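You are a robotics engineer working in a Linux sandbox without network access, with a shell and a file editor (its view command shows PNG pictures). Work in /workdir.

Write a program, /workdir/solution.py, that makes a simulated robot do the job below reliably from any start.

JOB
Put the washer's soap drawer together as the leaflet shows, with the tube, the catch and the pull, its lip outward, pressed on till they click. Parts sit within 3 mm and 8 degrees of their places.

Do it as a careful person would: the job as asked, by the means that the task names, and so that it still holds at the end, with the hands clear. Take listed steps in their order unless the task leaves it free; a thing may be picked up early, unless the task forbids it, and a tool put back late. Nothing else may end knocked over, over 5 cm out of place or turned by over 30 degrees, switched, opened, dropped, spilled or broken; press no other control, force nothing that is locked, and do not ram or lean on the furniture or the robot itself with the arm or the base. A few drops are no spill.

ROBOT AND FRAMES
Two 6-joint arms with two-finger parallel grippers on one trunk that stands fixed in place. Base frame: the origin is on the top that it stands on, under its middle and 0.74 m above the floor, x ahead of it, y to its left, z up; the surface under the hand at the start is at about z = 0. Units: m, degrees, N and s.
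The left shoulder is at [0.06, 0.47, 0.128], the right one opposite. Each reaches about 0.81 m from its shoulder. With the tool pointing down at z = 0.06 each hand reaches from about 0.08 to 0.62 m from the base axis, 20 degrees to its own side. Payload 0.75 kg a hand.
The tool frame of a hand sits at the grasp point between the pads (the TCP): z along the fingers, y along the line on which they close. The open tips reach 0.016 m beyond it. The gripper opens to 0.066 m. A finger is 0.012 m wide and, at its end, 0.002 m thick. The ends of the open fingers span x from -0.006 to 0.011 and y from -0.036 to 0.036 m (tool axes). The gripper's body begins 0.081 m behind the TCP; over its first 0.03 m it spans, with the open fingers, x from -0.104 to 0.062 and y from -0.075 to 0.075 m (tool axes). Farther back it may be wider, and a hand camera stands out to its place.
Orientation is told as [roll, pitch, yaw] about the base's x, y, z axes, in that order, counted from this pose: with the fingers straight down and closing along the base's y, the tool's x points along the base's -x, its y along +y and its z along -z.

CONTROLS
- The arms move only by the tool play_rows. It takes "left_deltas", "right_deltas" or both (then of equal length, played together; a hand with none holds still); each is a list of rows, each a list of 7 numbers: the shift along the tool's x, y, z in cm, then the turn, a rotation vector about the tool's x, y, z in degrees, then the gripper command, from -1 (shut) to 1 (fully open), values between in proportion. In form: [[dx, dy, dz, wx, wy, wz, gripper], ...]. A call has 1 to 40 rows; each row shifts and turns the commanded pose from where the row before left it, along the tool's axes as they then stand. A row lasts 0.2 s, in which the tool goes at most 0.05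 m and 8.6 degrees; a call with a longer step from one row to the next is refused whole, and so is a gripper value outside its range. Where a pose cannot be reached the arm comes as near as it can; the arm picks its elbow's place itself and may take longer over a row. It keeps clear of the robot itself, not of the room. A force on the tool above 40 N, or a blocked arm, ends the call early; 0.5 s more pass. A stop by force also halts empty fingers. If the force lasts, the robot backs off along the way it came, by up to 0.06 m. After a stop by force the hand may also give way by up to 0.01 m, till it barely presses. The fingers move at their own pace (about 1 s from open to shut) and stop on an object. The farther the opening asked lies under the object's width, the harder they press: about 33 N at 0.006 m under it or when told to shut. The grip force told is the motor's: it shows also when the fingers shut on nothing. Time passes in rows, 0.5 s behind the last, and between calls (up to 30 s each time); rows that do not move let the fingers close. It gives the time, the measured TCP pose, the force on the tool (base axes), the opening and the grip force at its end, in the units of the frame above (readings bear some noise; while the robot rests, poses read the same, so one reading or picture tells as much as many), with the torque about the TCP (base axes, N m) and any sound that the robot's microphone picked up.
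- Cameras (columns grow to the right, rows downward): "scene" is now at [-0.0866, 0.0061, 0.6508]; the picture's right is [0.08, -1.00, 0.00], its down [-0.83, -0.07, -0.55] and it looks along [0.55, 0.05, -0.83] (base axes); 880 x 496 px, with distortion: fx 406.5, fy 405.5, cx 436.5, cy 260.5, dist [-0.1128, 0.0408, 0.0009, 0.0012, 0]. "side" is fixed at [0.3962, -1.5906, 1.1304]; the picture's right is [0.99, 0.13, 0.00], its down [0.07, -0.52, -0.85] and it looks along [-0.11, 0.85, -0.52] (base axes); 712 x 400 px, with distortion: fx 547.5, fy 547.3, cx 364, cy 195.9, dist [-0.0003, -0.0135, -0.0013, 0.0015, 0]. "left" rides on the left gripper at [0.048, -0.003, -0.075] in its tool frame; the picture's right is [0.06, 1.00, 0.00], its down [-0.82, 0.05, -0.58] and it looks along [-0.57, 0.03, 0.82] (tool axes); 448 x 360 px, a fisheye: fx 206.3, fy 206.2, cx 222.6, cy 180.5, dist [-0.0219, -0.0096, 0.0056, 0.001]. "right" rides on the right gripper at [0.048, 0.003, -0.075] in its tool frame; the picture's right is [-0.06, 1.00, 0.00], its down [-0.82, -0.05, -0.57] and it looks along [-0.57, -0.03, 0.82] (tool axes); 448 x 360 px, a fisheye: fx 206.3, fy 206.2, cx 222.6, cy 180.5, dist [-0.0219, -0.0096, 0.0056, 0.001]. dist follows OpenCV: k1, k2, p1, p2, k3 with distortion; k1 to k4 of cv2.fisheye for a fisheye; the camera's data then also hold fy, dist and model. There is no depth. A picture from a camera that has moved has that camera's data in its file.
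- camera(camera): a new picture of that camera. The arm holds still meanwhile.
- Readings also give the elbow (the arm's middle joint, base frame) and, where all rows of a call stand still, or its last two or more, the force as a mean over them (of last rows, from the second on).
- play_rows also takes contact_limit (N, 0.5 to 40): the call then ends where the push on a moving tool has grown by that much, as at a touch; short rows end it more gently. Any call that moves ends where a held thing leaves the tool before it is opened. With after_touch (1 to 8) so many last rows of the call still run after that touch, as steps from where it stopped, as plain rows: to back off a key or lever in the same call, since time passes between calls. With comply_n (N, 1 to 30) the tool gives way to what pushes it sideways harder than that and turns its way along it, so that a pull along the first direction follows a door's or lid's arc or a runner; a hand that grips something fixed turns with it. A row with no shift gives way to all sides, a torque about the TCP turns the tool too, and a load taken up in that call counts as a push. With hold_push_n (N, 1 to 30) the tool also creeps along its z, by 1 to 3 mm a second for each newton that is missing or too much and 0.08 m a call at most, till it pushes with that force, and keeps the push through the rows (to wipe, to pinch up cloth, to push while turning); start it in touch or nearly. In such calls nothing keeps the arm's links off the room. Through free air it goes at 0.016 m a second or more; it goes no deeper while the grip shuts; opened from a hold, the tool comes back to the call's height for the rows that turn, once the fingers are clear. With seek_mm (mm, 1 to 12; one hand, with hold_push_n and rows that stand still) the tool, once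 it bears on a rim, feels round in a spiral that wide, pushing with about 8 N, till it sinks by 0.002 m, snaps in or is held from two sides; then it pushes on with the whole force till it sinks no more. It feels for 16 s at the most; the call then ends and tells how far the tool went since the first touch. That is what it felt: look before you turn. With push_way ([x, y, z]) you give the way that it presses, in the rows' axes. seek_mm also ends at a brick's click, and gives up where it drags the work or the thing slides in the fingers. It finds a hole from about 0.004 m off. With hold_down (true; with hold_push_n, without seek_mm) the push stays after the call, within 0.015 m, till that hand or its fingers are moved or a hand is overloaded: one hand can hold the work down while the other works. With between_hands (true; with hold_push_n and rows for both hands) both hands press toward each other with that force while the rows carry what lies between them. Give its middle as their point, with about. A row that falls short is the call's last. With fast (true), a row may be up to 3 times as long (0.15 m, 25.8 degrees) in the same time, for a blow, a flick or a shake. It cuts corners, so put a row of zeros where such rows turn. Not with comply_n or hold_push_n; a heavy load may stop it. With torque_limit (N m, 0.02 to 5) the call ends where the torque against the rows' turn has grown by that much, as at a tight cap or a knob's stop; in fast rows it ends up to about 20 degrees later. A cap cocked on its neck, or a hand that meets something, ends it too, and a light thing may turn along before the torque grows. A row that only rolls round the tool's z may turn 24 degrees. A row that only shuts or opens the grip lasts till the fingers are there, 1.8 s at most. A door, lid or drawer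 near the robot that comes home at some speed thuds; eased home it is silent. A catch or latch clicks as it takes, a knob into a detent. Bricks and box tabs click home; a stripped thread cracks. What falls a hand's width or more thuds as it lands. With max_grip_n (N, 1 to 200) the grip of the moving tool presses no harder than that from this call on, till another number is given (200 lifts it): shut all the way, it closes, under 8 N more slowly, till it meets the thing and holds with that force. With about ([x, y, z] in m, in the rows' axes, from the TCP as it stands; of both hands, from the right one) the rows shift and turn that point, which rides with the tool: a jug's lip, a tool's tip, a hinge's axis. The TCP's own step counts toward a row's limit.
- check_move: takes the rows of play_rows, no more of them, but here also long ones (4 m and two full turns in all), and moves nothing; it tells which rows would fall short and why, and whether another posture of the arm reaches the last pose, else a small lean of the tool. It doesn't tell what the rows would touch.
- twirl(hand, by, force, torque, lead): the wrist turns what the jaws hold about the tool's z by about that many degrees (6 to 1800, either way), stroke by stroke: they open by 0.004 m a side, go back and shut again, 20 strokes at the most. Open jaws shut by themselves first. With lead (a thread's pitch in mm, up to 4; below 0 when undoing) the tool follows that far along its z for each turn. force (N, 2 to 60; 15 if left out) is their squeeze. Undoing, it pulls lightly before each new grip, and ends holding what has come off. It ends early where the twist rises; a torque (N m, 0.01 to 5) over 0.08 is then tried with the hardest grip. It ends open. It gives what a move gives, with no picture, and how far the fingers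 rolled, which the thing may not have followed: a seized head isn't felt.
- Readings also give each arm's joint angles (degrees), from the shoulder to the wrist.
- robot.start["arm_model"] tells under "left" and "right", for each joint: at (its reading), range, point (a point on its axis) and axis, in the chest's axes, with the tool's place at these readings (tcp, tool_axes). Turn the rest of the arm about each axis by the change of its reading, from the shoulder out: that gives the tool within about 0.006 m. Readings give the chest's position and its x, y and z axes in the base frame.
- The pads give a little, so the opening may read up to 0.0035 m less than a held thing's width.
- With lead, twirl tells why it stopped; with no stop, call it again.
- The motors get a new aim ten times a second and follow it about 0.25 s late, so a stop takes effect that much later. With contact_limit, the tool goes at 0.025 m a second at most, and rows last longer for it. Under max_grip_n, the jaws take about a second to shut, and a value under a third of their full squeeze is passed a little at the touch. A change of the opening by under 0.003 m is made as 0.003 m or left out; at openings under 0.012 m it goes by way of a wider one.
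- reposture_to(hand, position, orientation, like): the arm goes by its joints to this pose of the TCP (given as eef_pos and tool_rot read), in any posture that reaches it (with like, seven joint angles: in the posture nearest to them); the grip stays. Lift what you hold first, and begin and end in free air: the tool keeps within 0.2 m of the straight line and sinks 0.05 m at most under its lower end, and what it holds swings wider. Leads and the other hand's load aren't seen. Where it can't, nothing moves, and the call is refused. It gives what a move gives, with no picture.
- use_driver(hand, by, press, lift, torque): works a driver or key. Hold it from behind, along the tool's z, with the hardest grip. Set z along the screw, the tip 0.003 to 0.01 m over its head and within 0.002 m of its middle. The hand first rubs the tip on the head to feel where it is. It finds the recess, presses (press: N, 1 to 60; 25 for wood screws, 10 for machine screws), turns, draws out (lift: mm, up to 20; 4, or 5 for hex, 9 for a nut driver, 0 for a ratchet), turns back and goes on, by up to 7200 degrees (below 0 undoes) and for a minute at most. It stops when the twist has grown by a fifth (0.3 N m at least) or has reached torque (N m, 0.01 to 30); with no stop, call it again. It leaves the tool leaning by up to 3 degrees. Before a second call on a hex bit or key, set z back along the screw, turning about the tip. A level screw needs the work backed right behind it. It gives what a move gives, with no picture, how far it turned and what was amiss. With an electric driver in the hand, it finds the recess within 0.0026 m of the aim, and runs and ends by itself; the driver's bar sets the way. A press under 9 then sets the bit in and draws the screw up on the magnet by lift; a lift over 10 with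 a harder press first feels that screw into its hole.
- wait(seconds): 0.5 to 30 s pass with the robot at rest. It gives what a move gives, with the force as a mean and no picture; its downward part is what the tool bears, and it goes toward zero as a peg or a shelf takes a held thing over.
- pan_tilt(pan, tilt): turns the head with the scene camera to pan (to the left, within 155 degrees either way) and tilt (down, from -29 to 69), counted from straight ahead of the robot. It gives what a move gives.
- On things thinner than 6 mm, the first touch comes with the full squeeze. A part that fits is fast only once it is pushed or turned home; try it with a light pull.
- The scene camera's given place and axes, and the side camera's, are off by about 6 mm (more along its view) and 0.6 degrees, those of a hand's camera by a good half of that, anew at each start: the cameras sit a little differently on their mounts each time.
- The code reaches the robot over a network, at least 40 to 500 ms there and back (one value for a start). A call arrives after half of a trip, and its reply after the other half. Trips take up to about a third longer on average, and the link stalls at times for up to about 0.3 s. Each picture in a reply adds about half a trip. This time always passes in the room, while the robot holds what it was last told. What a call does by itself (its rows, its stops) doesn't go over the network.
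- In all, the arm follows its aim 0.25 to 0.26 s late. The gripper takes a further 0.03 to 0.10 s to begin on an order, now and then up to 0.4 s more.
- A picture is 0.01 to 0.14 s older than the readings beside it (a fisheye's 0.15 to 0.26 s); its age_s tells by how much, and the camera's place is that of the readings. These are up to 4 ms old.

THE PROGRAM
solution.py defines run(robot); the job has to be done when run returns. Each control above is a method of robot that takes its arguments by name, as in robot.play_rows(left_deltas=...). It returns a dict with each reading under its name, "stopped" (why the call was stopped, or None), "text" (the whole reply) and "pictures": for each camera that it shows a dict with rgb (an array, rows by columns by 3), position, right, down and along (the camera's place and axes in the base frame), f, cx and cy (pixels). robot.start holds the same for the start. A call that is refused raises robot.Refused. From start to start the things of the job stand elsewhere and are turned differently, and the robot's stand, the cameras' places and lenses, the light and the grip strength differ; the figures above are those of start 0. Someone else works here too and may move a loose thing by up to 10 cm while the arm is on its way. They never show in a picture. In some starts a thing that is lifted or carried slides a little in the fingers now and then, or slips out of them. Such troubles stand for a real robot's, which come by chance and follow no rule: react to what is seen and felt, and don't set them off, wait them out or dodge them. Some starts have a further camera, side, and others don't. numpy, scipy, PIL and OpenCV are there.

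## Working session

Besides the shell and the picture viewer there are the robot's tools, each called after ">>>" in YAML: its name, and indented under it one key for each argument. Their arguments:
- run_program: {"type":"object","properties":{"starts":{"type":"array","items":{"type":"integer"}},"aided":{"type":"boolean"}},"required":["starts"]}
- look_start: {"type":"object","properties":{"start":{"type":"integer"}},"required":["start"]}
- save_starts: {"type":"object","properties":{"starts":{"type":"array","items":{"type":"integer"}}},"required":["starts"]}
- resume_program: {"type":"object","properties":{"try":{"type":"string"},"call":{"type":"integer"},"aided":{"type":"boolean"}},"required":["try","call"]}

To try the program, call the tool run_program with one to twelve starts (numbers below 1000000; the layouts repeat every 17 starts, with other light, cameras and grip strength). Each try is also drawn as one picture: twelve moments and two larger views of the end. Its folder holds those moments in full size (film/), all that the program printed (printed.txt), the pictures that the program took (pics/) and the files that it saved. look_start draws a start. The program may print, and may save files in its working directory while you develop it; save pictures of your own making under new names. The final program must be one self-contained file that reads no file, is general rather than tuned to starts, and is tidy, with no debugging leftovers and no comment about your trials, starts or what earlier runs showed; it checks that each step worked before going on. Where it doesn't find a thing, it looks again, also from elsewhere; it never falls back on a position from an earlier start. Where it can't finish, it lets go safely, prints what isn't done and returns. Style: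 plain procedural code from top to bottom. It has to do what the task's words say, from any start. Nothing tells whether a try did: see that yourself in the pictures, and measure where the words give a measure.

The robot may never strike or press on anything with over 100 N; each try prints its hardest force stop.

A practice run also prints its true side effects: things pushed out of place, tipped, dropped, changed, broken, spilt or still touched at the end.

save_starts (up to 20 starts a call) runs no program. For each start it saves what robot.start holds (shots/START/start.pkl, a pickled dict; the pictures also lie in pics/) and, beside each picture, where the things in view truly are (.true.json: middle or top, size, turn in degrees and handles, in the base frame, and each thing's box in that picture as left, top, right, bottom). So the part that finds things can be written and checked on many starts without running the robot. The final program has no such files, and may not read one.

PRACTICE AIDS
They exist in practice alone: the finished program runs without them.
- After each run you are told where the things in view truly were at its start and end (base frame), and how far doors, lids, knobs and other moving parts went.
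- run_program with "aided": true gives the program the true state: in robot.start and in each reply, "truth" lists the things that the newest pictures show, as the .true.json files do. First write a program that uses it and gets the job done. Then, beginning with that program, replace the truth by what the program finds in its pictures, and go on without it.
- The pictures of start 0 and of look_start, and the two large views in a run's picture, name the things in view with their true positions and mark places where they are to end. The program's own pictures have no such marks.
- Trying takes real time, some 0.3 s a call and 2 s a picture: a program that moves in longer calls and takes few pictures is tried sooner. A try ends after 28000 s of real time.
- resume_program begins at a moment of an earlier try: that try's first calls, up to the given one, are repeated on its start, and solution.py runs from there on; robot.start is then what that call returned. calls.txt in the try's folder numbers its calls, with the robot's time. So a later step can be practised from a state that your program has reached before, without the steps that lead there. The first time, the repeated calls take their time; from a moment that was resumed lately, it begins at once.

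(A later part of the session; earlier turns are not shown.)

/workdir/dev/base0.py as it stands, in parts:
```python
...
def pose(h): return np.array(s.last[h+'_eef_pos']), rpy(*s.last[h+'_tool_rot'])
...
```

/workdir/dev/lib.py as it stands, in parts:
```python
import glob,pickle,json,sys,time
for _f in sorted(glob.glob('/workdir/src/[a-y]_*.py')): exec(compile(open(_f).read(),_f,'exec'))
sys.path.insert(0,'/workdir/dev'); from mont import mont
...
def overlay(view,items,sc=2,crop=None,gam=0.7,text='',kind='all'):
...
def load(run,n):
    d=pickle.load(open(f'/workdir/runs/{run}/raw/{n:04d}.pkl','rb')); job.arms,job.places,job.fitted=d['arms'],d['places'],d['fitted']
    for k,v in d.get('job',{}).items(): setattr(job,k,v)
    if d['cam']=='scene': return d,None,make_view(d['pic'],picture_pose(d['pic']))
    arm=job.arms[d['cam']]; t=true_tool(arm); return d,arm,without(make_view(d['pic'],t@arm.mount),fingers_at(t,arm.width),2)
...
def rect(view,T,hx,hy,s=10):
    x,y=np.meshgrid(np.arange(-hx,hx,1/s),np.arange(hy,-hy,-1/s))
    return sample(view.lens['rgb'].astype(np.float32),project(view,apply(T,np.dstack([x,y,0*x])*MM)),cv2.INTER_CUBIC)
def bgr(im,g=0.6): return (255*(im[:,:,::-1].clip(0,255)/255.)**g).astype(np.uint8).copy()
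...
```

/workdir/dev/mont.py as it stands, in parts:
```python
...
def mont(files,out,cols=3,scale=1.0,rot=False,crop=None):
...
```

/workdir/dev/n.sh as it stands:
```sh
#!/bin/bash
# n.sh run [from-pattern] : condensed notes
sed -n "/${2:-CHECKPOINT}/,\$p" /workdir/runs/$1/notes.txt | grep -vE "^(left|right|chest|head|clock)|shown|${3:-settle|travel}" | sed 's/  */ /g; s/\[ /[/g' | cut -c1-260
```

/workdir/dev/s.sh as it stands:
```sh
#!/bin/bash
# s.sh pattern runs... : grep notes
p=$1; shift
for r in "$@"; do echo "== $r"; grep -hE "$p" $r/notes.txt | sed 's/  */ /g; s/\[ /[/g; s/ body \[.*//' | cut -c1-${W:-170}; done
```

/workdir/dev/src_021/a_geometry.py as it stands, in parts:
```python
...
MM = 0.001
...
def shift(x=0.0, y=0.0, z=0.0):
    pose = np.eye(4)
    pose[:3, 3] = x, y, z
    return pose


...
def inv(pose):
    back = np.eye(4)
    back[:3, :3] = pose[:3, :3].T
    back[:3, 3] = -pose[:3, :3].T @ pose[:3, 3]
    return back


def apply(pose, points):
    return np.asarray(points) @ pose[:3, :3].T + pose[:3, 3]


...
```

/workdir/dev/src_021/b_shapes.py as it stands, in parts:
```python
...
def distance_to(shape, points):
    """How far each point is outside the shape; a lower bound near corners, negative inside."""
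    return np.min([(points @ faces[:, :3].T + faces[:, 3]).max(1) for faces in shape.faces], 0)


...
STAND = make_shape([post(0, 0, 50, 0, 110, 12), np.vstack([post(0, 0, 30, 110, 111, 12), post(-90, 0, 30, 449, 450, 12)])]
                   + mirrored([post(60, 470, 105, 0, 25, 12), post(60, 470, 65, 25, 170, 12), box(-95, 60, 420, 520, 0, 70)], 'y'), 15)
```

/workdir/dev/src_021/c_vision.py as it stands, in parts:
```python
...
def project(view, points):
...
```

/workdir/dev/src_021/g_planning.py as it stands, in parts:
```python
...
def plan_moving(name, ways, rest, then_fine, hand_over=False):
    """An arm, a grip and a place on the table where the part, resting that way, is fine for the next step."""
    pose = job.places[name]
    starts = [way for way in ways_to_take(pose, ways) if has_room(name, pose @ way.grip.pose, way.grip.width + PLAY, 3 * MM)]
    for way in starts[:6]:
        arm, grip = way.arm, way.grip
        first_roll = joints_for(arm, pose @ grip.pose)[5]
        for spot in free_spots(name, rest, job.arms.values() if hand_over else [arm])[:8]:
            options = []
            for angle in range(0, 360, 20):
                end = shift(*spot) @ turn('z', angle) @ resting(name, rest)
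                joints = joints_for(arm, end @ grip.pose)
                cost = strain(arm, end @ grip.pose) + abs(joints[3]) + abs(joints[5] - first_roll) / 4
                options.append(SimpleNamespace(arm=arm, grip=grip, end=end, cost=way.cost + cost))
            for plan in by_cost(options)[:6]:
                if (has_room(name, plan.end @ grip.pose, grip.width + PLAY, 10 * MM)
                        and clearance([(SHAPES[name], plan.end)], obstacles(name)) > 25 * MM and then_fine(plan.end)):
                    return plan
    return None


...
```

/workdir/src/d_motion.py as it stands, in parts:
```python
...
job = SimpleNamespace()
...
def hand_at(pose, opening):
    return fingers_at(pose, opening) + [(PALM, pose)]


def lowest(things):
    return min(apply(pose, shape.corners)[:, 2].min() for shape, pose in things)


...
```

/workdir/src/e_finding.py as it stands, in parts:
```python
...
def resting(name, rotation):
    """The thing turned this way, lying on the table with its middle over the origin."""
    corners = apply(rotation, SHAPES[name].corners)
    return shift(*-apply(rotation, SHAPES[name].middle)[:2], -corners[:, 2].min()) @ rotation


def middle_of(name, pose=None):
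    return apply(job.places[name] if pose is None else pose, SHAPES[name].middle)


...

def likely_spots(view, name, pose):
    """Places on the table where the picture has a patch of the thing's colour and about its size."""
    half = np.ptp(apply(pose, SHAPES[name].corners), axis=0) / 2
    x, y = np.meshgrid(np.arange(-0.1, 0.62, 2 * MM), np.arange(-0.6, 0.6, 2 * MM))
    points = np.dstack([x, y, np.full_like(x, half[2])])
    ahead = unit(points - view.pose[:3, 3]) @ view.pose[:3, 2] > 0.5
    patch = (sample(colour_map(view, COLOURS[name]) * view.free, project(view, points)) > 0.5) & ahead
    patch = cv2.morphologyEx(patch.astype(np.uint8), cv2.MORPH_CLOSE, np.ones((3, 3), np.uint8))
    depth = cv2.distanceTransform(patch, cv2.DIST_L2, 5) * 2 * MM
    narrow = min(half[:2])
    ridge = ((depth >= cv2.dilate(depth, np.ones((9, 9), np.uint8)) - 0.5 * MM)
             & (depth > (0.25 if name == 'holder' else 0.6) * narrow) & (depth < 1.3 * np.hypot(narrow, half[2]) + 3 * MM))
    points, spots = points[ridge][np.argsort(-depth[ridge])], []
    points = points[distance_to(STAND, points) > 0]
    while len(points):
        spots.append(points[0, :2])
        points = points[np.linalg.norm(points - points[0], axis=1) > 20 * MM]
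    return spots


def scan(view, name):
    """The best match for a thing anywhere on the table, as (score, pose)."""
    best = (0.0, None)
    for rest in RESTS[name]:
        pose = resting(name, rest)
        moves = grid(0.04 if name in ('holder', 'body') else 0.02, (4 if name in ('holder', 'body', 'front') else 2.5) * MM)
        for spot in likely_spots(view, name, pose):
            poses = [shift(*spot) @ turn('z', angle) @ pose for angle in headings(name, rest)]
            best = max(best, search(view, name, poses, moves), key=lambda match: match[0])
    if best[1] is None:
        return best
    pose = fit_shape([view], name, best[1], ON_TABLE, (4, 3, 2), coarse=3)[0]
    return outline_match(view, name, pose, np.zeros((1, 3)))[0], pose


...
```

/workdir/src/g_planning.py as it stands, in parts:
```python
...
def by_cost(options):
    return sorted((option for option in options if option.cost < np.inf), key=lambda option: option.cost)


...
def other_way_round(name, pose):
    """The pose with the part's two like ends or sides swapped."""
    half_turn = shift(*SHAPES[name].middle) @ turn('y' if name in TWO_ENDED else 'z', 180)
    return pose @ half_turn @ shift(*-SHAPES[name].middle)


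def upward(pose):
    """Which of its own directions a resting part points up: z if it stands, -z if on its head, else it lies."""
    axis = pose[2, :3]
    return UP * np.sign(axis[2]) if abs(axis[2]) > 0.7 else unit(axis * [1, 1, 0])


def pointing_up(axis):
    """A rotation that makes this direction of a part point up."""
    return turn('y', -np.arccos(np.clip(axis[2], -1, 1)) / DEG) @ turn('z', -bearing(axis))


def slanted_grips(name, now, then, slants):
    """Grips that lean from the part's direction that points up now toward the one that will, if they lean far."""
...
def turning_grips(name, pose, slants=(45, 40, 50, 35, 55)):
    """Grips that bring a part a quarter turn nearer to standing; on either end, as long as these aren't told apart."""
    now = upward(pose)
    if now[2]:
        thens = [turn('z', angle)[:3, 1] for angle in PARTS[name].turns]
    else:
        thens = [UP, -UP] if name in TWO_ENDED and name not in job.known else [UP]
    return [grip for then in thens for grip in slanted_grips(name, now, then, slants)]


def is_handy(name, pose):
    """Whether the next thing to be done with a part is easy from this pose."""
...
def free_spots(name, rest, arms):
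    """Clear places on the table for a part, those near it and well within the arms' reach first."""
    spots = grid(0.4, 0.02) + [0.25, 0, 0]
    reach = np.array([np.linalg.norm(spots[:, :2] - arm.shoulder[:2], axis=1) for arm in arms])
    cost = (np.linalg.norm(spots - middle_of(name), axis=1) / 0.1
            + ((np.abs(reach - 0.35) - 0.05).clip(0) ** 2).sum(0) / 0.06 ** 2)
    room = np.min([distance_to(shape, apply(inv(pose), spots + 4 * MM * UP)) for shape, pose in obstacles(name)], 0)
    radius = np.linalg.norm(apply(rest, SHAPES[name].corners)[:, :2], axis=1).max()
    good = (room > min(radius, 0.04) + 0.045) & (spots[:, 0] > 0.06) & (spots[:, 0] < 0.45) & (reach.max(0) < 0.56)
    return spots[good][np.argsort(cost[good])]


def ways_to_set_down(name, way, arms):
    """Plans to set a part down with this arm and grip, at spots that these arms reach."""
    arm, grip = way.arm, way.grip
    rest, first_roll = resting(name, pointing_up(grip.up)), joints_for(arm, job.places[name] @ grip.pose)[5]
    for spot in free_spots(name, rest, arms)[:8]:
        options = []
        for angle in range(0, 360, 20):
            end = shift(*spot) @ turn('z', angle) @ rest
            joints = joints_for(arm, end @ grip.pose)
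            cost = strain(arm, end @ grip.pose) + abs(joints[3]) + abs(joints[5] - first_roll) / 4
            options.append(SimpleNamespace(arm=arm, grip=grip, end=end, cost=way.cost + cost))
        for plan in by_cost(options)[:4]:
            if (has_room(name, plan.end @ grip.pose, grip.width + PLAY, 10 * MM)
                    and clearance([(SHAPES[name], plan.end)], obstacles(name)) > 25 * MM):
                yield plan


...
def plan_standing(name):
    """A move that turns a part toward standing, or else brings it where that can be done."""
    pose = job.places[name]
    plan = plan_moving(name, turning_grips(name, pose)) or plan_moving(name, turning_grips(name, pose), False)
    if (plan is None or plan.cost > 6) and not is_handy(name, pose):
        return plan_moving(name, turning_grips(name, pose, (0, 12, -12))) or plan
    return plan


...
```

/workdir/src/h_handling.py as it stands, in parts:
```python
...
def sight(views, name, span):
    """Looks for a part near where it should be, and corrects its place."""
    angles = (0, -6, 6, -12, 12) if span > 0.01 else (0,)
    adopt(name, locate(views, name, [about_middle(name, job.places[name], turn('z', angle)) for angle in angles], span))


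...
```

```bash
cd /workdir && cat > dev/ed.py <<'EOF'
def sub(f,a,b,cnt=1):
    f='/workdir/src/'+f if '/' not in f else f
    s=open(f).read(); assert s.count(a)>=1,(f,a[:60]); open(f,'w').write(s.replace(a,b,cnt))
def cut(f,a,b,new):
    f='/workdir/src/'+f if '/' not in f else f
    s=open(f).read(); i=s.index(a); j=s.index(b,i) if b else len(s); open(f,'w').write(s[:i]+new+s[j:])
A,B,C,D,E,F,G,H,I,Y,Z='a_geometry.py b_shapes.py c_vision.py d_motion.py e_finding.py f_calibration.py g_planning.py h_handling.py i_fitting.py y_task.py z_debug.py'.split()
EOF
python - <<'EOF'
exec(open('/workdir/dev/ed.py').read())
sub(G,'''    return [grip for then in thens for grip in slanted_grips(name, now, then, slants)]
''','''    return [grip for then in thens for grip in slanted_grips(name, now, then, slants)
            if all(lowest(hand_at(resting(name, pointing_up(up)) @ grip.pose, grip.width)) > 2 * MM for up in (now, grip.up))]
''')
sub(G,'''    return spots[good][np.argsort(cost[good])]
''','''    return spread_out(spots[good][np.argsort(cost[good])], 35 * MM)
''')
sub(G,"for plan in by_cost(options)[:4]:","for plan in by_cost(options)[:6]:")
sub(G,"    if (plan is None or plan.cost > 6) and not is_handy(name, pose):","    if plan is None or plan.cost > 6 and not is_handy(name, pose):")
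cut(E,"    points, spots = points[ridge][np.argsort(-depth[ridge])], []","def scan","""    points = points[ridge][np.argsort(-depth[ridge])]
    return [spot[:2] for spot in spread_out(points[distance_to(STAND, points) > 0], 20 * MM)]


""")
sub(E,"def likely_spots(",'''def spread_out(points, spacing):
    """The points in their order, without those that are near an earlier one."""
    kept = []
    while len(points):
        kept.append(points[0])
        points = points[np.linalg.norm(points - points[0], axis=1) > spacing]
    return kept


def likely_spots(''')
EOF
./build.sh && (python dev/plan.py 0 1 2 3 4 5 6 7 8 > /tmp/p1.txt 2>&1 & python dev/plan.py 9 10 11 12 13 14 15 16 > /tmp/p2.txt 2>&1; wait; cat /tmp/p1.txt /tmp/p2.txt | sed -E 's/(cap|cover|gate|divider|cup|front|pull):[^|]*\| ?//g; s/sides\[[^]]*\] //g; s/SLIDE[^ ]* //g')
```

```text
1835 solution.py
0 7s 0>-1r3.7 look108 -1>0r0.9 0>1r1.0 tube:rg0s0/0| 0>0r0.1 0>-1r1.6 look108 -1>0r2.0 0>1r1.0 catch:rg0s0/0| 
1 6s 0>0l0.4 0>-1l0.9 look108 -1>0l0.9 0>1l1.3 tube:lg0s0/0| 0>1r3.4 look108 -1>0r1.6 0>1r1.0 catch:rg0s0/0| 
2 11s 0>1r2.9 look108 -1>0r1.0 0>1r1.0 tube:rg1s0/0| 0>1r1.0 look108 -1>0r2.0 0>1r1.0 catch:rg0s0/0| 
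3 6s 0>1r1.2 look108 -1>0r1.0 0>1r1.1 tube:rg0s0/0| 0>1r1.0 look108 -1>0r1.6 0>1r1.0 catch:rg0s0/0| 
4 5s 0>1r2.0 look108 -1>0r1.4 0>1r1.0 tube:rg0s0/0| 0>1r1.3 look108 -1>0r1.7 0>1r1.1 catch:rg0s0/0| 
5 5s 0>-1r1.2 look108 -1>0r1.2 0>1r1.1 tube:rg0s0/0| 0>1r1.3 look108 -1>0r1.9 0>1r1.0 catch:rg1s0/0| 
6 7s 0>-1r1.4 look108 -1>0r0.9 0>1r1.5 tube:rg0s0/0| 0>1r0.9 look108 -1>0r1.7 0>1r1.3 catch:rg0s0/0| 
7 7s 0>-1r1.5 look108 -1>0r1.1 0>1r1.0 tube:rg0s0/0| 0>0r0.1 0>-1r2.4 look108 -1>0r1.6 0>1r1.0 catch:rg0s0/0| 
8 6s 0>1r1.0 look108 -1>0r1.5 0>1r1.0 tube:rg0s0/0| 0>-1r2.0 look108 -1>0r2.3 0>1r1.7 catch:rg0s0/0| 
9 7s 0>1r1.4 look108 -1>0r1.2 0>1r1.2 tube:rg0s0/0| 0>-1r0.9 look108 -1>0r1.9 0>1r1.1 catch:rg0s0/0| 
10 9s 0>-1l1.4 look108 -1>0l1.2 0>0l0.2 0>1l2.4 tube:lg0s0/0| 0>0r0.1 0>1r1.5 look108 -1>0r2.0 0>1r1.0 catch:rg0s0/0| 1>1l0.0 
11 5s 0>1r1.3 look108 -1>0r1.2 0>1r1.1 tube:rg0s0/0| 0>0r0.1 0>1r1.7 look108 -1>0r2.1 0>1r1.0 catch:rg0s0/0| 
12 6s 0>0r0.1 0>-1r1.1 look108 -1>0r1.1 0>1r1.2 tube:rg0s0/0| 0>-1r0.9 look108 -1>0r1.6 0>1r1.1 catch:rg0s0/0| 
13 7s 0>-1r1.3 look108 -1>0r1.1 0>1r1.2 tube:rg0s0/0| 0>0l1.5 0>-1l1.1 look108 -1>0l2.1 0>0l0.0 0>1l1.1 catch:lg1s0/0| 
14 4s 0>-1r1.1 look108 -1>0r1.1 0>1r0.9 tube:rg1s0/0| 0>-1r2.6 look108 -1>0r1.9 0>1r1.2 catch:rg0s0/0| 
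15 7s 0>-1r1.6 look108 -1>0r1.1 0>1r0.9 tube:rg0s0/0| 0>1r1.1 look108 -1>0r1.6 0>1r1.1 catch:rg0s0/0| 
16 7s 0>-1r1.0 look108 -1>0r1.2 0>1r1.1 tube:rg0s0/0| 0>1r1.7 look108 -1>0r1.7 0>1r0.9 catch:rg0s0/0| 
```

>>> run_program:
  starts: [18,19,20,24]
  aided: true

```text
start 18: the program ran to its end; ended at 923 s after 591 calls; force stops 0; side effects: none; picture: runs/022_start18/film.png
truly, at the start (base frame, m): soap drawer body middle [0.19, -0.012, 0.022], turned -162.0 degrees; siphon cap middle [0.344, -0.016, 0.022], turned -70.0 degrees; softener cover middle [0.327, -0.279, 0.012], turned -85.0 degrees; liquid gate middle [0.341, 0.206, 0.033], turned -118.0 degrees; soak divider middle [0.388, 0.18, 0.033], turned -118.0 degrees; bleach cup middle [0.454, -0.027, 0.027], turned 0.0 degrees; drawer front middle [0.256, 0.292, 0.032], turned -107.0 degrees; siphon tube middle [0.335, 0.077, 0.008], turned 62.0 degrees; release catch middle [0.397, -0.196, 0.008], turned -37.0 degrees; drawer pull middle [0.135, 0.242, 0.007], turned -112.0 degrees; divider holder middle [0.365, 0.193, 0.011], turned -118.0 degrees; soap drawer leaflet middle [0.607, -0.01, 0.133], turned -88.0 degrees
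truly, at the end (base frame, m): soap drawer body middle [0.192, -0.015, 0.022], turned -161.0 degrees; siphon cap middle [0.203, -0.046, 0.034], turned 21.0 degrees; softener cover middle [0.177, 0.033, 0.047], turned 19.0 degrees; liquid gate middle [0.25, -0.028, 0.032], turned -161.0 degrees; soak divider middle [0.137, -0.007, 0.032], turned -161.0 degrees; bleach cup middle [0.16, -0.075, 0.031], turned 108.0 degrees; drawer front middle [0.163, 0.072, 0.032], turned -161.0 degrees; siphon tube middle [0.203, -0.046, 0.024], turned -11.0 degrees; release catch middle [0.219, -0.094, 0.044], turned -162.0 degrees; drawer pull middle [0.162, 0.075, 0.063], turned -162.0 degrees; divider holder middle [0.364, 0.194, 0.011], turned -118.0 degrees
The drawer is together.
real 1353 cpu 52 calls 591

start 19: the program ran to its end; ended at 454 s after 173 calls; force stops 0; side effects: none; picture: runs/022_start19/film.png
truly, at the start (base frame, m): soap drawer body middle [0.341, 0.064, 0.022], turned -68.0 degrees; siphon cap middle [0.325, -0.342, 0.022], turned 159.0 degrees; softener cover middle [0.128, -0.019, 0.012], turned -40.0 degrees; liquid gate middle [0.292, 0.238, 0.033], turned -85.0 degrees; soak divider middle [0.345, 0.243, 0.033], turned -85.0 degrees; bleach cup middle [0.296, -0.09, 0.027], turned 24.0 degrees; drawer front middle [0.107, 0.201, 0.032], turned -83.0 degrees; siphon tube middle [0.215, -0.105, 0.008], turned -130.0 degrees; release catch middle [0.047, -0.193, 0.008], turned 79.0 degrees; drawer pull middle [0.441, 0.239, 0.007], turned 114.0 degrees; divider holder middle [0.319, 0.241, 0.011], turned -85.0 degrees; soap drawer leaflet middle [0.614, 0.034, 0.133], turned -84.0 degrees
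truly, at the end (base frame, m): soap drawer body middle [0.283, 0.033, 0.022], turned -82.0 degrees; siphon cap middle [0.325, -0.342, 0.022], turned 159.0 degrees; softener cover middle [0.128, -0.019, 0.012], turned -40.0 degrees; liquid gate middle [0.292, 0.238, 0.033], turned -85.0 degrees; soak divider middle [0.345, 0.243, 0.033], turned -85.0 degrees; bleach cup middle [0.296, -0.09, 0.027], turned 24.0 degrees; drawer front middle [0.107, 0.201, 0.032], turned -83.0 degrees; siphon tube middle [0.222, -0.11, 0.008], turned -42.0 degrees; release catch middle [0.047, -0.193, 0.008], turned 79.0 degrees; drawer pull middle [0.441, 0.239, 0.007], turned 114.0 degrees; divider holder middle [0.319, 0.241, 0.011], turned -85.0 degrees
Setback with the tube: the fingers missed the tube
Setback with the tube: the fingers missed the tube
Setback with the tube: the fingers missed the tube
Setback with the tube: the fingers missed the tube
Setback with the tube: the fingers missed the tube
Setback with the tube: the fingers missed the tube
Not in place: tube, cap, cover, gate, divider, cup, catch, front, pull.
real 488 cpu 76 calls 173

start 20: the program ran to its end; ended at 1152 s after 706 calls; force stops 0; side effects: none; picture: runs/022_start20/film.png
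truly, at the start (base frame, m): soap drawer body middle [0.32, -0.039, 0.022], turned 91.0 degrees; siphon cap middle [0.33, -0.376, 0.022], turned -31.0 degrees; softener cover middle [0.382, -0.281, 0.012], turned -133.0 degrees; liquid gate middle [0.346, 0.13, 0.033], turned -99.0 degrees; soak divider middle [0.399, 0.121, 0.033], turned -99.0 degrees; bleach cup middle [0.219, -0.253, 0.027], turned 120.0 degrees; drawer front middle [0.232, 0.197, 0.032], turned -73.0 degrees; siphon tube middle [0.19, -0.171, 0.008], turned 144.0 degrees; release catch middle [0.47, -0.354, 0.008], turned 9.0 degrees; drawer pull middle [0.122, 0.069, 0.007], turned -92.0 degrees; divider holder middle [0.372, 0.126, 0.011], turned -99.0 degrees; soap drawer leaflet middle [0.587, -0.063, 0.133], turned -88.0 degrees
truly, at the end (base frame, m): soap drawer body middle [0.261, -0.041, 0.022], turned 133.0 degrees; siphon cap middle [0.237, -0.064, 0.034], turned 45.0 degrees; softener cover middle [0.297, -0.008, 0.047], turned -47.0 degrees; liquid gate middle [0.273, -0.099, 0.032], turned -47.0 degrees; soak divider middle [0.245, 0.012, 0.032], turned -47.0 degrees; bleach cup middle [0.193, -0.038, 0.031], turned -136.0 degrees; drawer front middle [0.329, 0.022, 0.032], turned 133.0 degrees; siphon tube middle [0.237, -0.064, 0.024], turned 135.0 degrees; release catch middle [0.2, -0.099, 0.044], turned 134.0 degrees; drawer pull middle [0.331, 0.024, 0.063], turned 133.0 degrees; divider holder middle [0.367, 0.127, 0.011], turned -100.0 degrees
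The drawer is together.
real 1668 cpu 80 calls 706

start 24: the program ran to its end; ended at 547 s after 259 calls; force stops 0; side effects: none; picture: runs/022_start24/film.png
truly, at the start (base frame, m): soap drawer body middle [0.3, 0.062, 0.022], turned 63.0 degrees; siphon cap middle [0.156, -0.104, 0.022], turned -48.0 degrees; softener cover middle [0.406, -0.13, 0.012], turned -82.0 degrees; liquid gate middle [0.352, 0.271, 0.033], turned -88.0 degrees; soak divider middle [0.406, 0.273, 0.033], turned -88.0 degrees; bleach cup middle [0.239, -0.205, 0.027], turned -87.0 degrees; drawer front middle [0.248, 0.291, 0.032], turned -107.0 degrees; siphon tube middle [0.336, -0.143, 0.008], turned 136.0 degrees; release catch middle [0.401, -0.33, 0.008], turned 112.0 degrees; drawer pull middle [0.228, 0.406, 0.007], turned -178.0 degrees; divider holder middle [0.379, 0.272, 0.011], turned -88.0 degrees; soap drawer leaflet middle [0.6, -0.069, 0.133], turned -96.0 degrees
truly, at the end (base frame, m): soap drawer body middle [0.196, 0.018, 0.022], turned 79.0 degrees; siphon cap middle [0.156, -0.104, 0.022], turned -48.0 degrees; softener cover middle [0.406, -0.13, 0.012], turned -82.0 degrees; liquid gate middle [0.352, 0.271, 0.033], turned -88.0 degrees; soak divider middle [0.406, 0.273, 0.033], turned -88.0 degrees; bleach cup middle [0.239, -0.205, 0.027], turned -87.0 degrees; drawer front middle [0.248, 0.291, 0.032], turned -107.0 degrees; siphon tube middle [0.164, 0.024, 0.024], turned -11.0 degrees; release catch middle [0.401, -0.33, 0.008], turned 112.0 degrees; drawer pull middle [0.228, 0.406, 0.007], turned -178.0 degrees; divider holder middle [0.379, 0.272, 0.011], turned -88.0 degrees
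WRONG WAY tube
Setback with the tube: the tube is not where it was
Setback with the tube: the tube is not where it was
Setback with the tube: the tube is not where it was
Setback with the tube: the tube is not where it was
Setback with the tube: the tube is not where it was
Setback with the tube: the tube is not where it was
Not in place: tube, cap, cover, gate, divider, cup, catch, front, pull.
real 776 cpu 103 calls 259
```

```bash
cd /workdir && W=190 dev/s.sh "SETBACK|REPLY|HOLD CH|PRESS ON|VERDICT|END|peck|PLAN|MOVE|SLIDE|gripped|locate tube|put down|WONT" runs/022_start19 | head -40;  W=190 dev/s.sh "SETBACK|REPLY|HOLD CH|PRESS ON|VERDICT|END|peck|PLAN|MOVE|SLIDE|gripped|locate tube|put down|WONT|seated|down" runs/022_start24 | head -60
```

```text
== runs/022_start19
[56 136s] locate tube [-1.33 0.73 -0.15] [210.67 -121.56 7.34] 139.65 [0.87 0.59] 0.69
[56 136s] locate tube [-1.33 0.73 -0.15] [210.67 -121.55 7.34] 139.65 [0.87 0.59] 0.69
[56 136s] locate tube [4.46 7.68 -7.49] [216.45 -114.6 0. ] -0.37 [0.37 0.39] 0.54
[56 136s] locate tube [2.73 6.22 -7.5 ] [214.73 -116.06 -0.01] -0.15 [0.3 0.46] 0.57
[56 136s] SLIDE left [0.35 0.06 0. ] -67.57 [0.29 0.03 0. ] -82.57 0.00
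[67 158s] gripped body 3.60 3.00 [0.36 -1.08 -0.52 0.2 0.02 0.08]
[72 167s] MOVE tube right 2.77 [0.19 -0.12 0.04] [76.4 18.93 129.75 -118.8 21.93 140.03] [46.05 25.73 114.98 61.44 54.55 50.9 ]
[75 180s] locate tube [-0.13 0. -0.16] [210.54 -121.55 7.18] 135.81 [0.46 0.6 ] 0.89
[75 180s] locate tube [3.94 -3.64 -0.18] [214.61 -125.2 7.17] 137.12 [0.09 0.78] 0.88
[77 189s] locate tube [-0.19 -0.08 0.27] [210.35 -121.63 7.45] 138.70 [0.67 0.56 0.78 0.55] 0.75
[77 189s] locate tube [0.58 -0.45 -1.11] [211.11 -122. 6.07] 139.33 [0.5 0.58 0.67 0.53] 0.69
[83 202s] gripped tube 0.00 15.00 [18.56 2.32 0.94 -0.87 2.77 -0.48]
[83 202s] SETBACK the fingers missed the tube
[90 222s] locate tube [-1.4 0.35 -0.11] [210.66 -121.54 7.39] 139.29 [0.88 0.61] 0.75
[90 222s] locate tube [-2.61 1.49 -0.14] [209.46 -120.4 7.35] 139.30 [0.48 0.62] 0.74
[90 222s] locate tube [11.3 11.32 -7.51] [223.37 -110.58 -0.02] -8.33 [0.37 0.35] 0.54
[90 222s] locate tube [12.79 10.3 -7.52] [224.86 -111.6 -0.03] -8.06 [0.27 0.42] 0.55
[90 222s] MOVE tube right 2.69 [0.19 -0.12 0.04] [76.57 18.97 129.67 -117.93 22.15 139.57] [46.05 25.73 114.98 61.44 54.55 50.9 ]
[92 229s] locate tube [0.2 -0.24 -0.22] [210.86 -121.78 7.17] 136.59 [0.46 0.63] 0.85
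[92 229s] locate tube [4.73 -4.01 -0.22] [215.4 -125.56 7.16] 139.61 [0.09 0.85] 0.86
[94 238s] locate tube [0.28 -0.53 -0.05] [211.14 -122.31 7.12] 140.88 [0.64 0.56 0.67 0.54] 0.79
[94 238s] locate tube [0.08 0.08 -1.87] [210.94 -121.7 5.3 ] 139.01 [0.5 0.63 0.48 0.5 ] 0.77
[100 251s] gripped tube 0.00 15.00 [18.73 3.65 1.31 -0.81 3.07 -0.42]
[100 251s] SETBACK the fingers missed the tube
[107 270s] locate tube [-1.52 0.37 0. ] [210.6 -121.76 7.49] 139.50 [0.86 0.56] 0.80
[107 270s] locate tube [0.54 -1.91 -0.06] [212.65 -124.05 7.43] 140.16 [0.13 0.57] 0.70
[107 270s] locate tube [10.7 12.06 -7.52] [222.82 -110.07 -0.02] -0.38 [0.45 0.37] 0.60
[107 270s] locate tube [11.8 11.43 -7.51] [223.92 -110.71 -0.01] -0.43 [0.3 0.38] 0.61
[107 270s] MOVE tube right 2.73 [0.19 -0.12 0.04] [76.47 18.89 129.75 -118.34 22. 139.74] [46.05 25.73 114.98 61.44 54.55 50.9 ]
[109 276s] locate tube [0.73 -0.47 -0.22] [211.33 -122.23 7.27] 137.64 [0.4 0.62] 0.86
[109 276s] locate tube [4.59 -3.62 -0.22] [215.19 -125.38 7.27] 138.73 [0.09 0.83] 0.87
[111 286s] locate tube [-0.54 0.43 -1.68] [210.79 -121.8 5.59] 139.01 [0.51 0.59 0.48 0.54] 0.75
[111 286s] locate tube [-0.5 0.41 -1.71] [210.83 -121.82 5.57] 139.11 [0.5 0.59 0.47 0.54] 0.77
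[117 298s] gripped tube 0.00 15.00 [18.8 0.27 2.12 -0.92 2.8 -0.67]
[117 298s] SETBACK the fingers missed the tube
[124 317s] locate tube [-0.87 0.49 -0.09] [210.65 -121.13 7.4 ] 139.72 [0.85 0.55] 0.70
[124 317s] locate tube [1.61 -1.24 -0.11] [213.14 -122.86 7.38] 144.51 [0.5 0.59] 0.77
[124 317s] locate tube [10.75 12.25 -7.52] [222.27 -109.37 -0.03] -5.37 [0.44 0.34] 0.56
[124 317s] locate tube [12.92 10.85 -7.51] [224.44 -110.77 -0.02] -5.24 [0.27 0.38] 0.65
== runs/022_start24
[56 145s] locate tube [-5.48 4.85 -0.11] [332.34 -114.69 7.39] 48.56 [0.89 0.62] 0.86
[56 145s] locate tube [-3.49 6.55 -0.12] [334.33 -112.98 7.38] 44.87 [0.92 0.7 ] 0.74
[56 145s] locate tube [5.73 -27.42 -7.51] [343.56 -146.96 -0.01] 3.21 [0.29 0.37] 0.40
[56 145s] locate tube [8.58 -25.1 -7.5 ] [346.41 -144.63 0. ] 3.40 [0.18 0.43] 0.35
[56 145s] SLIDE left [0.32 0.08 0. ] 63.69 [0.21 0.03 0. ] 78.69 0.00
[67 168s] gripped body 3.60 3.00 [0.15 0.55 -0.03 -0.15 -0.01 -0.08]
[73 179s] MOVE tube right 1.42 [0.33 -0.16 0. ] [29.35 44.02 84.6 45.98 73.92 -129.18] [28.59 43.82 82.58 38.37 84.5 42.57]
[76 189s] locate tube [-0.06 0.23 0.03] [334.27 -112.75 7.41] 45.37 [0.91 0.62] 0.79
[76 189s] locate tube [2.12 2.67 0.03] [336.45 -110.31 7.41] 45.50 [0.18 0.68] 0.77
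[78 196s] locate tube [-1.04 -1.12 1.2 ] [333.23 -113.87 8.61] 45.60 [0.98 0.54 0.62 0.69] 0.76
[78 196s] locate tube [-1.56 -1.53 0.25] [332.71 -114.28 7.66] 46.02 [0.86 0.55 0.58 0.69] 0.69
[86 209s] gripped tube 14.70 15.00 [-1.03 -0.72 -1.28 0.19 0.49 0.39]
[98 231s] put down [-0.17 -0.38 0.92 -0.66 0.72 0.27]
[102 239s] locate tube [-0.51 0.56 0.38] [329.25 -159.1 0.38] -119.66 [0.76 0.59] 0.79
[102 239s] locate tube [2.67 0.15 0.39] [332.42 -159.51 0.39] -120.02 [-0.02 0.57] 0.58
[102 239s] END tube 0.51 TRUE [-166.91 -148.66] z[0.0, 0.04] tilt 180 yaw -109.0
[102 239s] VERDICT tube -1.00
[102 239s] PLAN tube right 0.03 0.00 180 [77.41 47.46 61.05 0.58 73.22 -2.84]
[104 247s] locate tube [-0.35 0.45 -0.06] [328.89 -158.65 0.32] -119.77 [0.56 0.63] 0.89
[104 247s] locate tube [-0.5 0.53 -0.08] [328.75 -158.57 0.3 ] -117.56 [0.52 0.65] 0.90
[106 252s] locate tube [0.02 -0.42 1.24] [328.91 -159.07 1.55] -118.62 [0.62 0.6 0.58 0.64] 0.82
[106 252s] locate tube [0.1 -0.51 1.24] [329. -159.16 1.56] -116.02 [0.62 0.6 0.58 0.65] 0.84
[113 264s] gripped tube 14.70 15.00 [0.31 -0.25 0.51 0.02 0.08 -0.13]
[133 293s] peck 10.06 [2.2 -0.16 13.06 -0.11 -0.75 0.04] [0.8 0. 11. ] TRUE [2.32 37.55] z[0.016, 0.056] tilt 178 yaw -92.0
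[135 297s] HOLD CHANGED
[149 317s] peck -0.72 [0.62 0.56 2.28 -0.09 -0.04 -0.08] [-0.8 -0.3 2. ] TRUE [-0.41 38.19] z[0.005, 0.045] tilt 179 yaw -91.0
[151 319s] down 2.49 [1.37 0.32 1.49 -0.18 -0.35 -0.08] [-0.5 -1.6 11.4] TRUE [0.77 37.4 ] z[0.004, 0.044] tilt 180 yaw -91.0
[168 346s] shown 41 seated tube 0.97
[168 346s] seated tube [0.11 -0.03 0.79] 0.46 0.97 0.96 TRUE [-0.22 37.21] z[0.004, 0.044] tilt 180 yaw -91.0
[168 346s] PRESS ON TOP tube left 0.00
[193 382s] shown 44 seated tube 0.99
[193 382s] seated tube [0.33 0.36 0.74] 0.57 0.99 0.99 TRUE [-0.22 37.21] z[0.004, 0.044] tilt 180 yaw -90.0
[193 382s] PRESS ON TOP tube left 0.00
[219 419s] shown 47 seated tube 0.96
[219 419s] seated tube [0.13 0.04 1.05] 0.45 0.96 0.93 TRUE [-0.22 37.21] z[0.004, 0.044] tilt 180 yaw -90.0
[219 419s] MOVE tube left 0.10 [0.09 0.14 0.04] [-78.24 39.39 75.84 3.08 65.45 24.98] [-88.27 21.73 105.02 3.03 53.97 13.62]
[221 426s] locate tube [-30.18 31.84 -0. ] [145.49 70.61 43.89] 77.63 [0.12 0.59] 0.49
[221 426s] locate tube [-29.13 34.96 0. ] [146.54 73.73 43.89] 77.52 [0.1 0.65] 0.50
[223 431s] locate tube [0.4 -2.53 -0.33] [146.93 71.2 43.56] 79.68 [0.03 0.54 -0.02 0.36] 0.39
[223 431s] locate tube [0.79 -0.28 -0.51] [147.33 73.45 43.38] 79.70 [0.01 0.6 -0.06 0.39] 0.43
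[223 431s] SETBACK the tube is not where it was
[228 452s] locate tube [-10.75 13.85 0. ] [436.1 306.16 7.5 ] -0.11 [-0.05 0.29] 0.42
[228 452s] locate tube [-12.99 10.54 0. ] [433.86 302.85 7.5 ] 0.00 [0. 0.] 0.00
[228 452s] locate tube [-14.99 1.69 -7.5 ] [431.86 294. 0. ] 0.00 [0. 0.] 0.00
[228 452s] locate tube [-18.59 -1.86 -7.5 ] [428.25 290.45 -0. ] 0.13 [-0.12 0.82] 0.82
[230 456s] locate tube [7.94 6.81 -0. ] [436.19 297.27 -0. ] 0.11 [-0.08 0.14] 0.13
[230 456s] locate tube [4.5 12.36 0. ] [432.76 302.81 0. ] 0.25 [-0.06 0.31] 0.45
[230 456s] SETBACK the tube is not where it was
[235 474s] locate tube [9.36 -39.72 -0. ] [436.74 279.1 7.5 ] 156.35 [-0.01 0.33] 0.70
[235 474s] locate tube [8.61 -39.48 0. ] [435.98 279.34 7.5 ] 155.20 [-0.01 0.32] 0.77
[235 474s] locate tube [-4.56 23.6 -7.5 ] [422.81 342.41 -0. ] 0.00 [0. 0.08] 0.00
[235 474s] locate tube [-7.98 19.21 -7.5 ] [419.39 338.02 -0. ] -0.12 [-0. 0.17] 0.20
[235 474s] SETBACK the tube is not where it was
[240 491s] locate tube [-9.49 12.19 0. ] [437.41 304.26 7.5 ] -0.59 [-0.04 0.26] 0.65
[240 491s] locate tube [-14.03 14.56 0. ] [432.88 306.63 7.5 ] 0.00 [0. 0.] 0.00
[240 491s] locate tube [-15.03 1.71 -7.5 ] [431.88 293.78 0. ] 0.00 [0. 0.] 0.00
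[240 491s] locate tube [-18.69 -1.62 -7.5 ] [428.21 290.45 -0. ] 0.14 [-0.12 0.82] 0.82
[242 494s] locate tube [7.63 -4.37 0. ] [435.84 286.08 0. ] 0.14 [-0.1 0.19] 0.37
[242 494s] locate tube [4.75 -7.62 -0. ] [432.96 282.83 -0. ] 0.17 [-0.16 0.27] 0.32
```

```bash
cd /workdir && W=150 dev/s.sh "SETBACK|REPLY|HOLD CH|PRESS ON|VERDICT|END|peck|MOVE|SLIDE|WONT|\] seated" runs/022_start18 runs/022_start20
```

```text
== runs/022_start18
[56 116s] MOVE tube left 0.07 [0.43 0.26 0.01] [-54.9 44.05 71.41 1.92 65.63 -109.71] [-27.28 31.65 92.7 1.92 56.76 -102.15]
[80 151s] MOVE tube left 1.37 [0.43 0.28 0. ] [-6.01 36.44 99.09 -50.63 62.9 132.08] [-9.05 46.06 78.37 -35.29 85.53 -40.67]
[95 182s] HOLD CHANGED
[108 201s] END tube 0.52 TRUE [-309.26 -206.1 ] z[0.0, 0.04] tilt 0 yaw 208.0
[108 201s] VERDICT tube 1.00
[127 235s] HOLD CHANGED
[153 267s] peck 0.64 [0.09 0.17 3.64 0.62 0.03 0.17] [-1.1 -0.3 10.5] TRUE [0.38 38.17] z[0.005, 0.045] tilt 1 yaw 151.0
[158 272s] REPLY play_rows ['heard: snap']
[199 335s] peck -0.66 [0.4 0.07 22.34 -0.05 -0.05 -0.22] [0.1 0.1 0.7] TRUE [0.38 38.17] z[0.034, 0.078] tilt 1 yaw 184.0
[212 351s] seated cap [-0.63 0.38 0.15] 0.65 0.96 0.95 TRUE [-0.88 37.53] z[0.012, 0.056] tilt 0 yaw 183.0
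[241 394s] peck 1.05 [-0.14 -1.03 1.05 -0.15 0.37 0.21] [-0.5 -0.3 8. ] TRUE [-0.57 -45.64] z[0.035, 0.059] tilt 0 yaw 180.0
[250 411s] seated cover [0.22 0.13 -0.5 ] 1.23 0.95 0.96 TRUE [-0.57 -45.64] z[0.035, 0.059] tilt 0 yaw 180.0
[294 470s] peck 7.08 [-0.53 3.4 38.08 0.33 -0.09 0.04] [0.3 -1.1 10.7] TRUE [-51.17 38.1 ] z[0.042, 0.098] tilt 0 yaw 1.0
[310 490s] peck -0.06 [-0.67 0.62 30.94 -0.26 0.06 0.09] [-0.3 0.3 0.3] TRUE [-51.14 34.94] z[0.035, 0.091] tilt 0 yaw 1.0
[325 513s] seated gate [-0.26 -0.12 -0.38] 0.94 0.78 0.78 TRUE [-50.61 35.82] z[0.004, 0.06] tilt 0 yaw 0.0
[341 542s] HOLD CHANGED
[369 576s] peck 0.11 [-0.21 0.09 31.11 0.47 -0.15 0.11] [0.3 -1.1 0.9] TRUE [49.84 -19.95] z[0.035, 0.092] tilt 1 yaw 0.0
[386 603s] seated divider [-0.74 -0.14 -0.49] 0.88 0.79 0.59 TRUE [48.88 -19.65] z[0.004, 0.06] tilt 1 yaw 0.0
[424 661s] peck 0.46 [0.25 -0.3 31.46 -0.13 0.29 -0.24] [-0.6 0.5 -0.1] TRUE [50.54 53.42] z[0.035, 0.089] tilt 1 yaw 270.0
[438 679s] seated cup [0.09 0.06 0.58] 0.58 1.00 1.00 TRUE [49.28 52.78] z[0.004, 0.058] tilt 0 yaw 270.0
[440 684s] MOVE catch right 3.59 [0.39 -0.22 0.02] [34.8 24.93 120.6 112.81 16.89 -137.07] [23.02 50.52 73.62 27.25 89.68 38.95]
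[464 732s] END catch 0.68 TRUE [-114.52 260.56] z[0.0, 0.02] tilt 0 yaw 37.0
[464 732s] VERDICT catch 1.00
[492 771s] peck -0.60 [0.43 -0.14 0.4 0.02 0.14 -0.03] [-0.6 -0.1 3.1] TRUE [-0.01 88.77] z[0.035, 0.055] tilt 1 yaw 0.0
[499 778s] REPLY play_rows ['heard: snap']
[507 793s] END front 1.00 1.00 -1.00
[507 793s] VERDICT front 1.00
[540 838s] peck -0.64 [-0.5 0. 30.36 -0.12 0.19 0.09] [-0.2 -0.8 1.1] TRUE [-0.9 -87.05] z[0.03, 0.095] tilt 1 yaw 0.0
[549 852s] seated front [-0.13 0.25 -0.59] 1.28 0.97 0.97 TRUE [0.04 -87.38] z[0.0, 0.063] tilt 0 yaw 0.0
[553 860s] END pull [0.71 0.94] -1.00
[555 868s] END pull [1.3 1.65] -1.00
[555 868s] VERDICT pull 1.00
[584 913s] REPLY play_rows ['heard: snap']
[585 914s] peck 1.26 [-0.36 1.03 0.26 0.54 0.04 -0.05] [-0.3 1.1 13.3] TRUE [-0.94 -90.21] z[0.056, 0.07] tilt 0 yaw -1.0
== runs/022_start20
[56 138s] MOVE tube right 1.29 [0.17 -0.16 0.04] [88.31 35.72 99.99 -33.71 76.92 146.42] [81.57 43.81 82.17 -17.61 94.68 -20.85]
[76 175s] HOLD CHANGED
[86 190s] END tube 0.61 TRUE [-118.49 149.74] z[0.0, 0.04] tilt 0 yaw 20.0
[86 190s] VERDICT tube 1.00
[118 239s] peck -0.13 [-0.25 0.19 2.87 0.41 0.23 0.14] [-1.1 -3.4 2.7] TRUE [0.59 38.64] z[0.005, 0.045] tilt 1 yaw 0.0
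[126 247s] REPLY play_rows ['heard: snap']
[158 296s] peck -2.36 [-0.17 0.09 20.64 0.1 0.16 0.03] [0.4 -0.2 1.8] TRUE [0. 38.65] z[0.032, 0.076] tilt 0 yaw -89.0
[171 311s] seated cap [0.19 -0.3 -0.08] 0.78 0.81 0.84 TRUE [1. 37.65] z[0.012, 0.056] tilt 0 yaw -89.0
[214 370s] peck 1.47 [1.42 -0.7 1.47 -0.61 -0.65 0.13] [2. 2.5 9.6] TRUE [0. -44.35] z[0.035, 0.059] tilt 0 yaw -180.0
[222 382s] seated cover [0.26 -0.05 0.95] 0.24 0.77 0.80 TRUE [1. -44.35] z[0.035, 0.059] tilt 0 yaw -180.0
[222 382s] SLIDE right [0.32 -0.04 0. ] 89.50 [0.24 -0.04 0. ] 44.50 0.00
[277 471s] peck -0.89 [-0.19 -0.23 30.11 -0.33 0.23 0.01] [-0.4 -0.4 0.5] TRUE [-50.2 35.06] z[0.032, 0.09] tilt 2 yaw -180.0
[292 494s] seated gate [-0.36 0.44 0.05] 0.75 0.72 0.72 TRUE [-49.5 35.76] z[0.004, 0.06] tilt 1 yaw -180.0
[337 559s] peck 7.01 [-0.35 -3.63 38.01 -0.36 0.06 -0.01] [1. 1.1 10.8] TRUE [49.5 -22.22] z[0.042, 0.098] tilt 1 yaw -180.0
[366 596s] peck -0.02 [-0. -1.54 30.98 -0.15 0.17 -0.27] [0.4 -1.2 0.4] TRUE [49.93 -19.94] z[0.035, 0.091] tilt 1 yaw -180.0
[382 620s] seated divider [0.15 0.07 1.09] 1.54 0.81 0.79 TRUE [50.63 -19.22] z[0.004, 0.06] tilt 1 yaw -180.0
[411 662s] peck -0.25 [0.27 0.2 30.75 0.05 -0.25 0.22] [-0.2 0.2 0.4] TRUE [50.09 52.2 ] z[0.034, 0.088] tilt 0 yaw 91.0
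[427 686s] seated cup [0.6 -0.05 0.78] 0.37 1.00 1.00 TRUE [50.91 51.32] z[0.004, 0.058] tilt 0 yaw 90.0
[430 694s] MOVE catch right 0.97 [0.43 -0.36 0. ] [-4.89 41.73 88.73 49.01 69.65 -126.51] [34.29 45.67 81.74 -33.94 83.22 -39.39]
[459 741s] END catch 0.66 TRUE [-93.34 -355.97] z[0.0, 0.02] tilt 0 yaw -44.0
[459 741s] VERDICT catch 1.00
[502 800s] peck -0.22 [-0.5 -0.38 0.78 0.1 -0.23 0.17] [-0.1 -2.4 3.5] TRUE [0.71 87.38] z[0.035, 0.056] tilt 1 yaw 0.0
[508 806s] REPLY play_rows ['heard: snap']
[516 826s] END front -1.00 0.03 -1.00
[516 826s] VERDICT front 1.00
[516 826s] SLIDE right [0.25 -0.04 -0. ] 43.74 [0.23 -0.01 -0. ] 88.74 0.00
[575 929s] peck -0.35 [-0.35 -0.49 30.65 -0.17 0.52 0.04] [0.1 -0.1 0.2] TRUE [0.61 -87.35] z[0.031, 0.097] tilt 1 yaw 1.0
[585 947s] seated front [0.59 0.28 -1.89] 1.35 0.93 0.93 TRUE [0.59 -86.35] z[0.0, 0.063] tilt 0 yaw 0.0
[590 960s] END pull [0.62 0.89] -1.00
[593 972s] END pull [1.21 1.52] -1.00
[593 972s] VERDICT pull 1.00
[593 972s] SLIDE left [0.23 -0.01 -0. ] 88.14 [0.26 -0.04 -0. ] 133.14 0.00
[610 1009s] MOVE pull left 0.06 [0.11 0.08 0. ] [-80.29 31.08 93.1 -2.24 55.57 10.09] [-81.46 29.02 96.44 -2.02 54.17 16.23]
[625 1035s] HOLD CHANGED
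[673 1108s] peck 6.29 [-0.52 0.34 5.29 0.21 0.76 -0.07] [0. -0.6 10.1] TRUE [0.43 -88.73] z[0.062, 0.077] tilt 1 yaw 0.0
[698 1140s] REPLY play_rows ['heard: snap']
[700 1142s] peck 1.34 [-0.69 0.09 0.34 0.31 0.86 -0.05] [0.5 -0.9 12.2] TRUE [-0.25 -89.46] z[0.056, 0.071] tilt 1 yaw 0.0
```

```bash
cd /workdir && cat > dev/t.py <<'EOF'
exec(open('/workdir/dev/lib.py').read())
def note(*a): pass
ims=[]
for run,n in [('022_start24',102),('022_start18',108),('022_start20',86)]:
    d,arm,view=load(run,n)
    if upward(job.places['tube'])[2]<0: job.places['tube']=other_way_round('tube',job.places['tube'])
    sight([view],'tube',0.008)
    top=shift(*middle_of('tube')*[1,1,2]); c=project(view,top[:3,3])
    print(apply(inv(top),view.pose[:3,3])/MM,c)
    ims+=[overlay(view,[],1),overlay(view,[('tube',job.places['tube'])],6,(c[0]-30,c[1]-30,c[0]+30,min(360,c[1]+30))),bgr(rect(view,top,9,9,20))]
mont(ims,'/workdir/pics/m.png',3,0.8)
EOF
python dev/t.py; dev/n.sh 022_start19 "MOVE tube" xxxx | head -24
```

```text
[ 2.24 -0.8  71.83] [228.34  49.94]
[ 0.36  3.95 72.38] [211.14  53.3 ]
[-1.42  3.9  73.16] [213.98  44.87]
[72 167s] MOVE tube right 2.77 [0.19 -0.12 0.04] [76.4 18.93 129.75 -118.8 21.93 140.03] [46.05 25.73 114.98 61.44 54.55 50.9 ]
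[72 167s] travel left [200. 440. 240.] room 30.00 20.00 0 18
[73 174s] travel right [219.81 -104.9 87.69] room 23.46 20.00 0 25
[75 180s] locate tube [-0.13 0. -0.16] [210.54 -121.55 7.18] 135.81 [0.46 0.6 ] 0.89
[75 180s] locate tube [3.94 -3.64 -0.18] [214.61 -125.2 7.17] 137.12 [0.09 0.78] 0.88
[75 180s] travel right [215.78 -116.16 51.79] room 23.27 20.00 0.10 36
[77 189s] locate tube [-0.19 -0.08 0.27] [210.35 -121.63 7.45] 138.70 [0.67 0.56 0.78 0.55] 0.75
[77 189s] locate tube [0.58 -0.45 -1.11] [211.11 -122. 6.07] 139.33 [0.5 0.58 0.67 0.53] 0.69
[79 194s] run up [-0.31 -0.34 -0.13 0.46 -0.19 -0.61]
[80 196s] run up [-0.46 -0.06 -0.06 -0.45 -0.27 0.19]
[80 196s] settle [-8.3 5.5 -14.3]
[81 198s] run up [0.27 0.09 -0.01 0.96 0.5 -0.66]
[81 198s] settle [-9.2 7.2 -15.2]
[82 201s] run up [0.2 0.04 0.27 -0.71 0.17 0.9 ]
[82 201s] settle [-9.5 8.8 -15.8]
[83 202s] gripped tube 0.00 15.00 [18.56 2.32 0.94 -0.87 2.77 -0.48]
[83 202s] SETBACK the fingers missed the tube
[83 202s] CHECKPOINT 83 tube
[85 205s] travel right [200. -440. 240.] room 30.00 20.00 0 18
[88 211s] scan body 0.82
[88 211s] body fits [0.98 0.98]
[88 211s] scan holder 0.50
[88 211s] scan front 0.97
[88 211s] scan cup 0.82
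```

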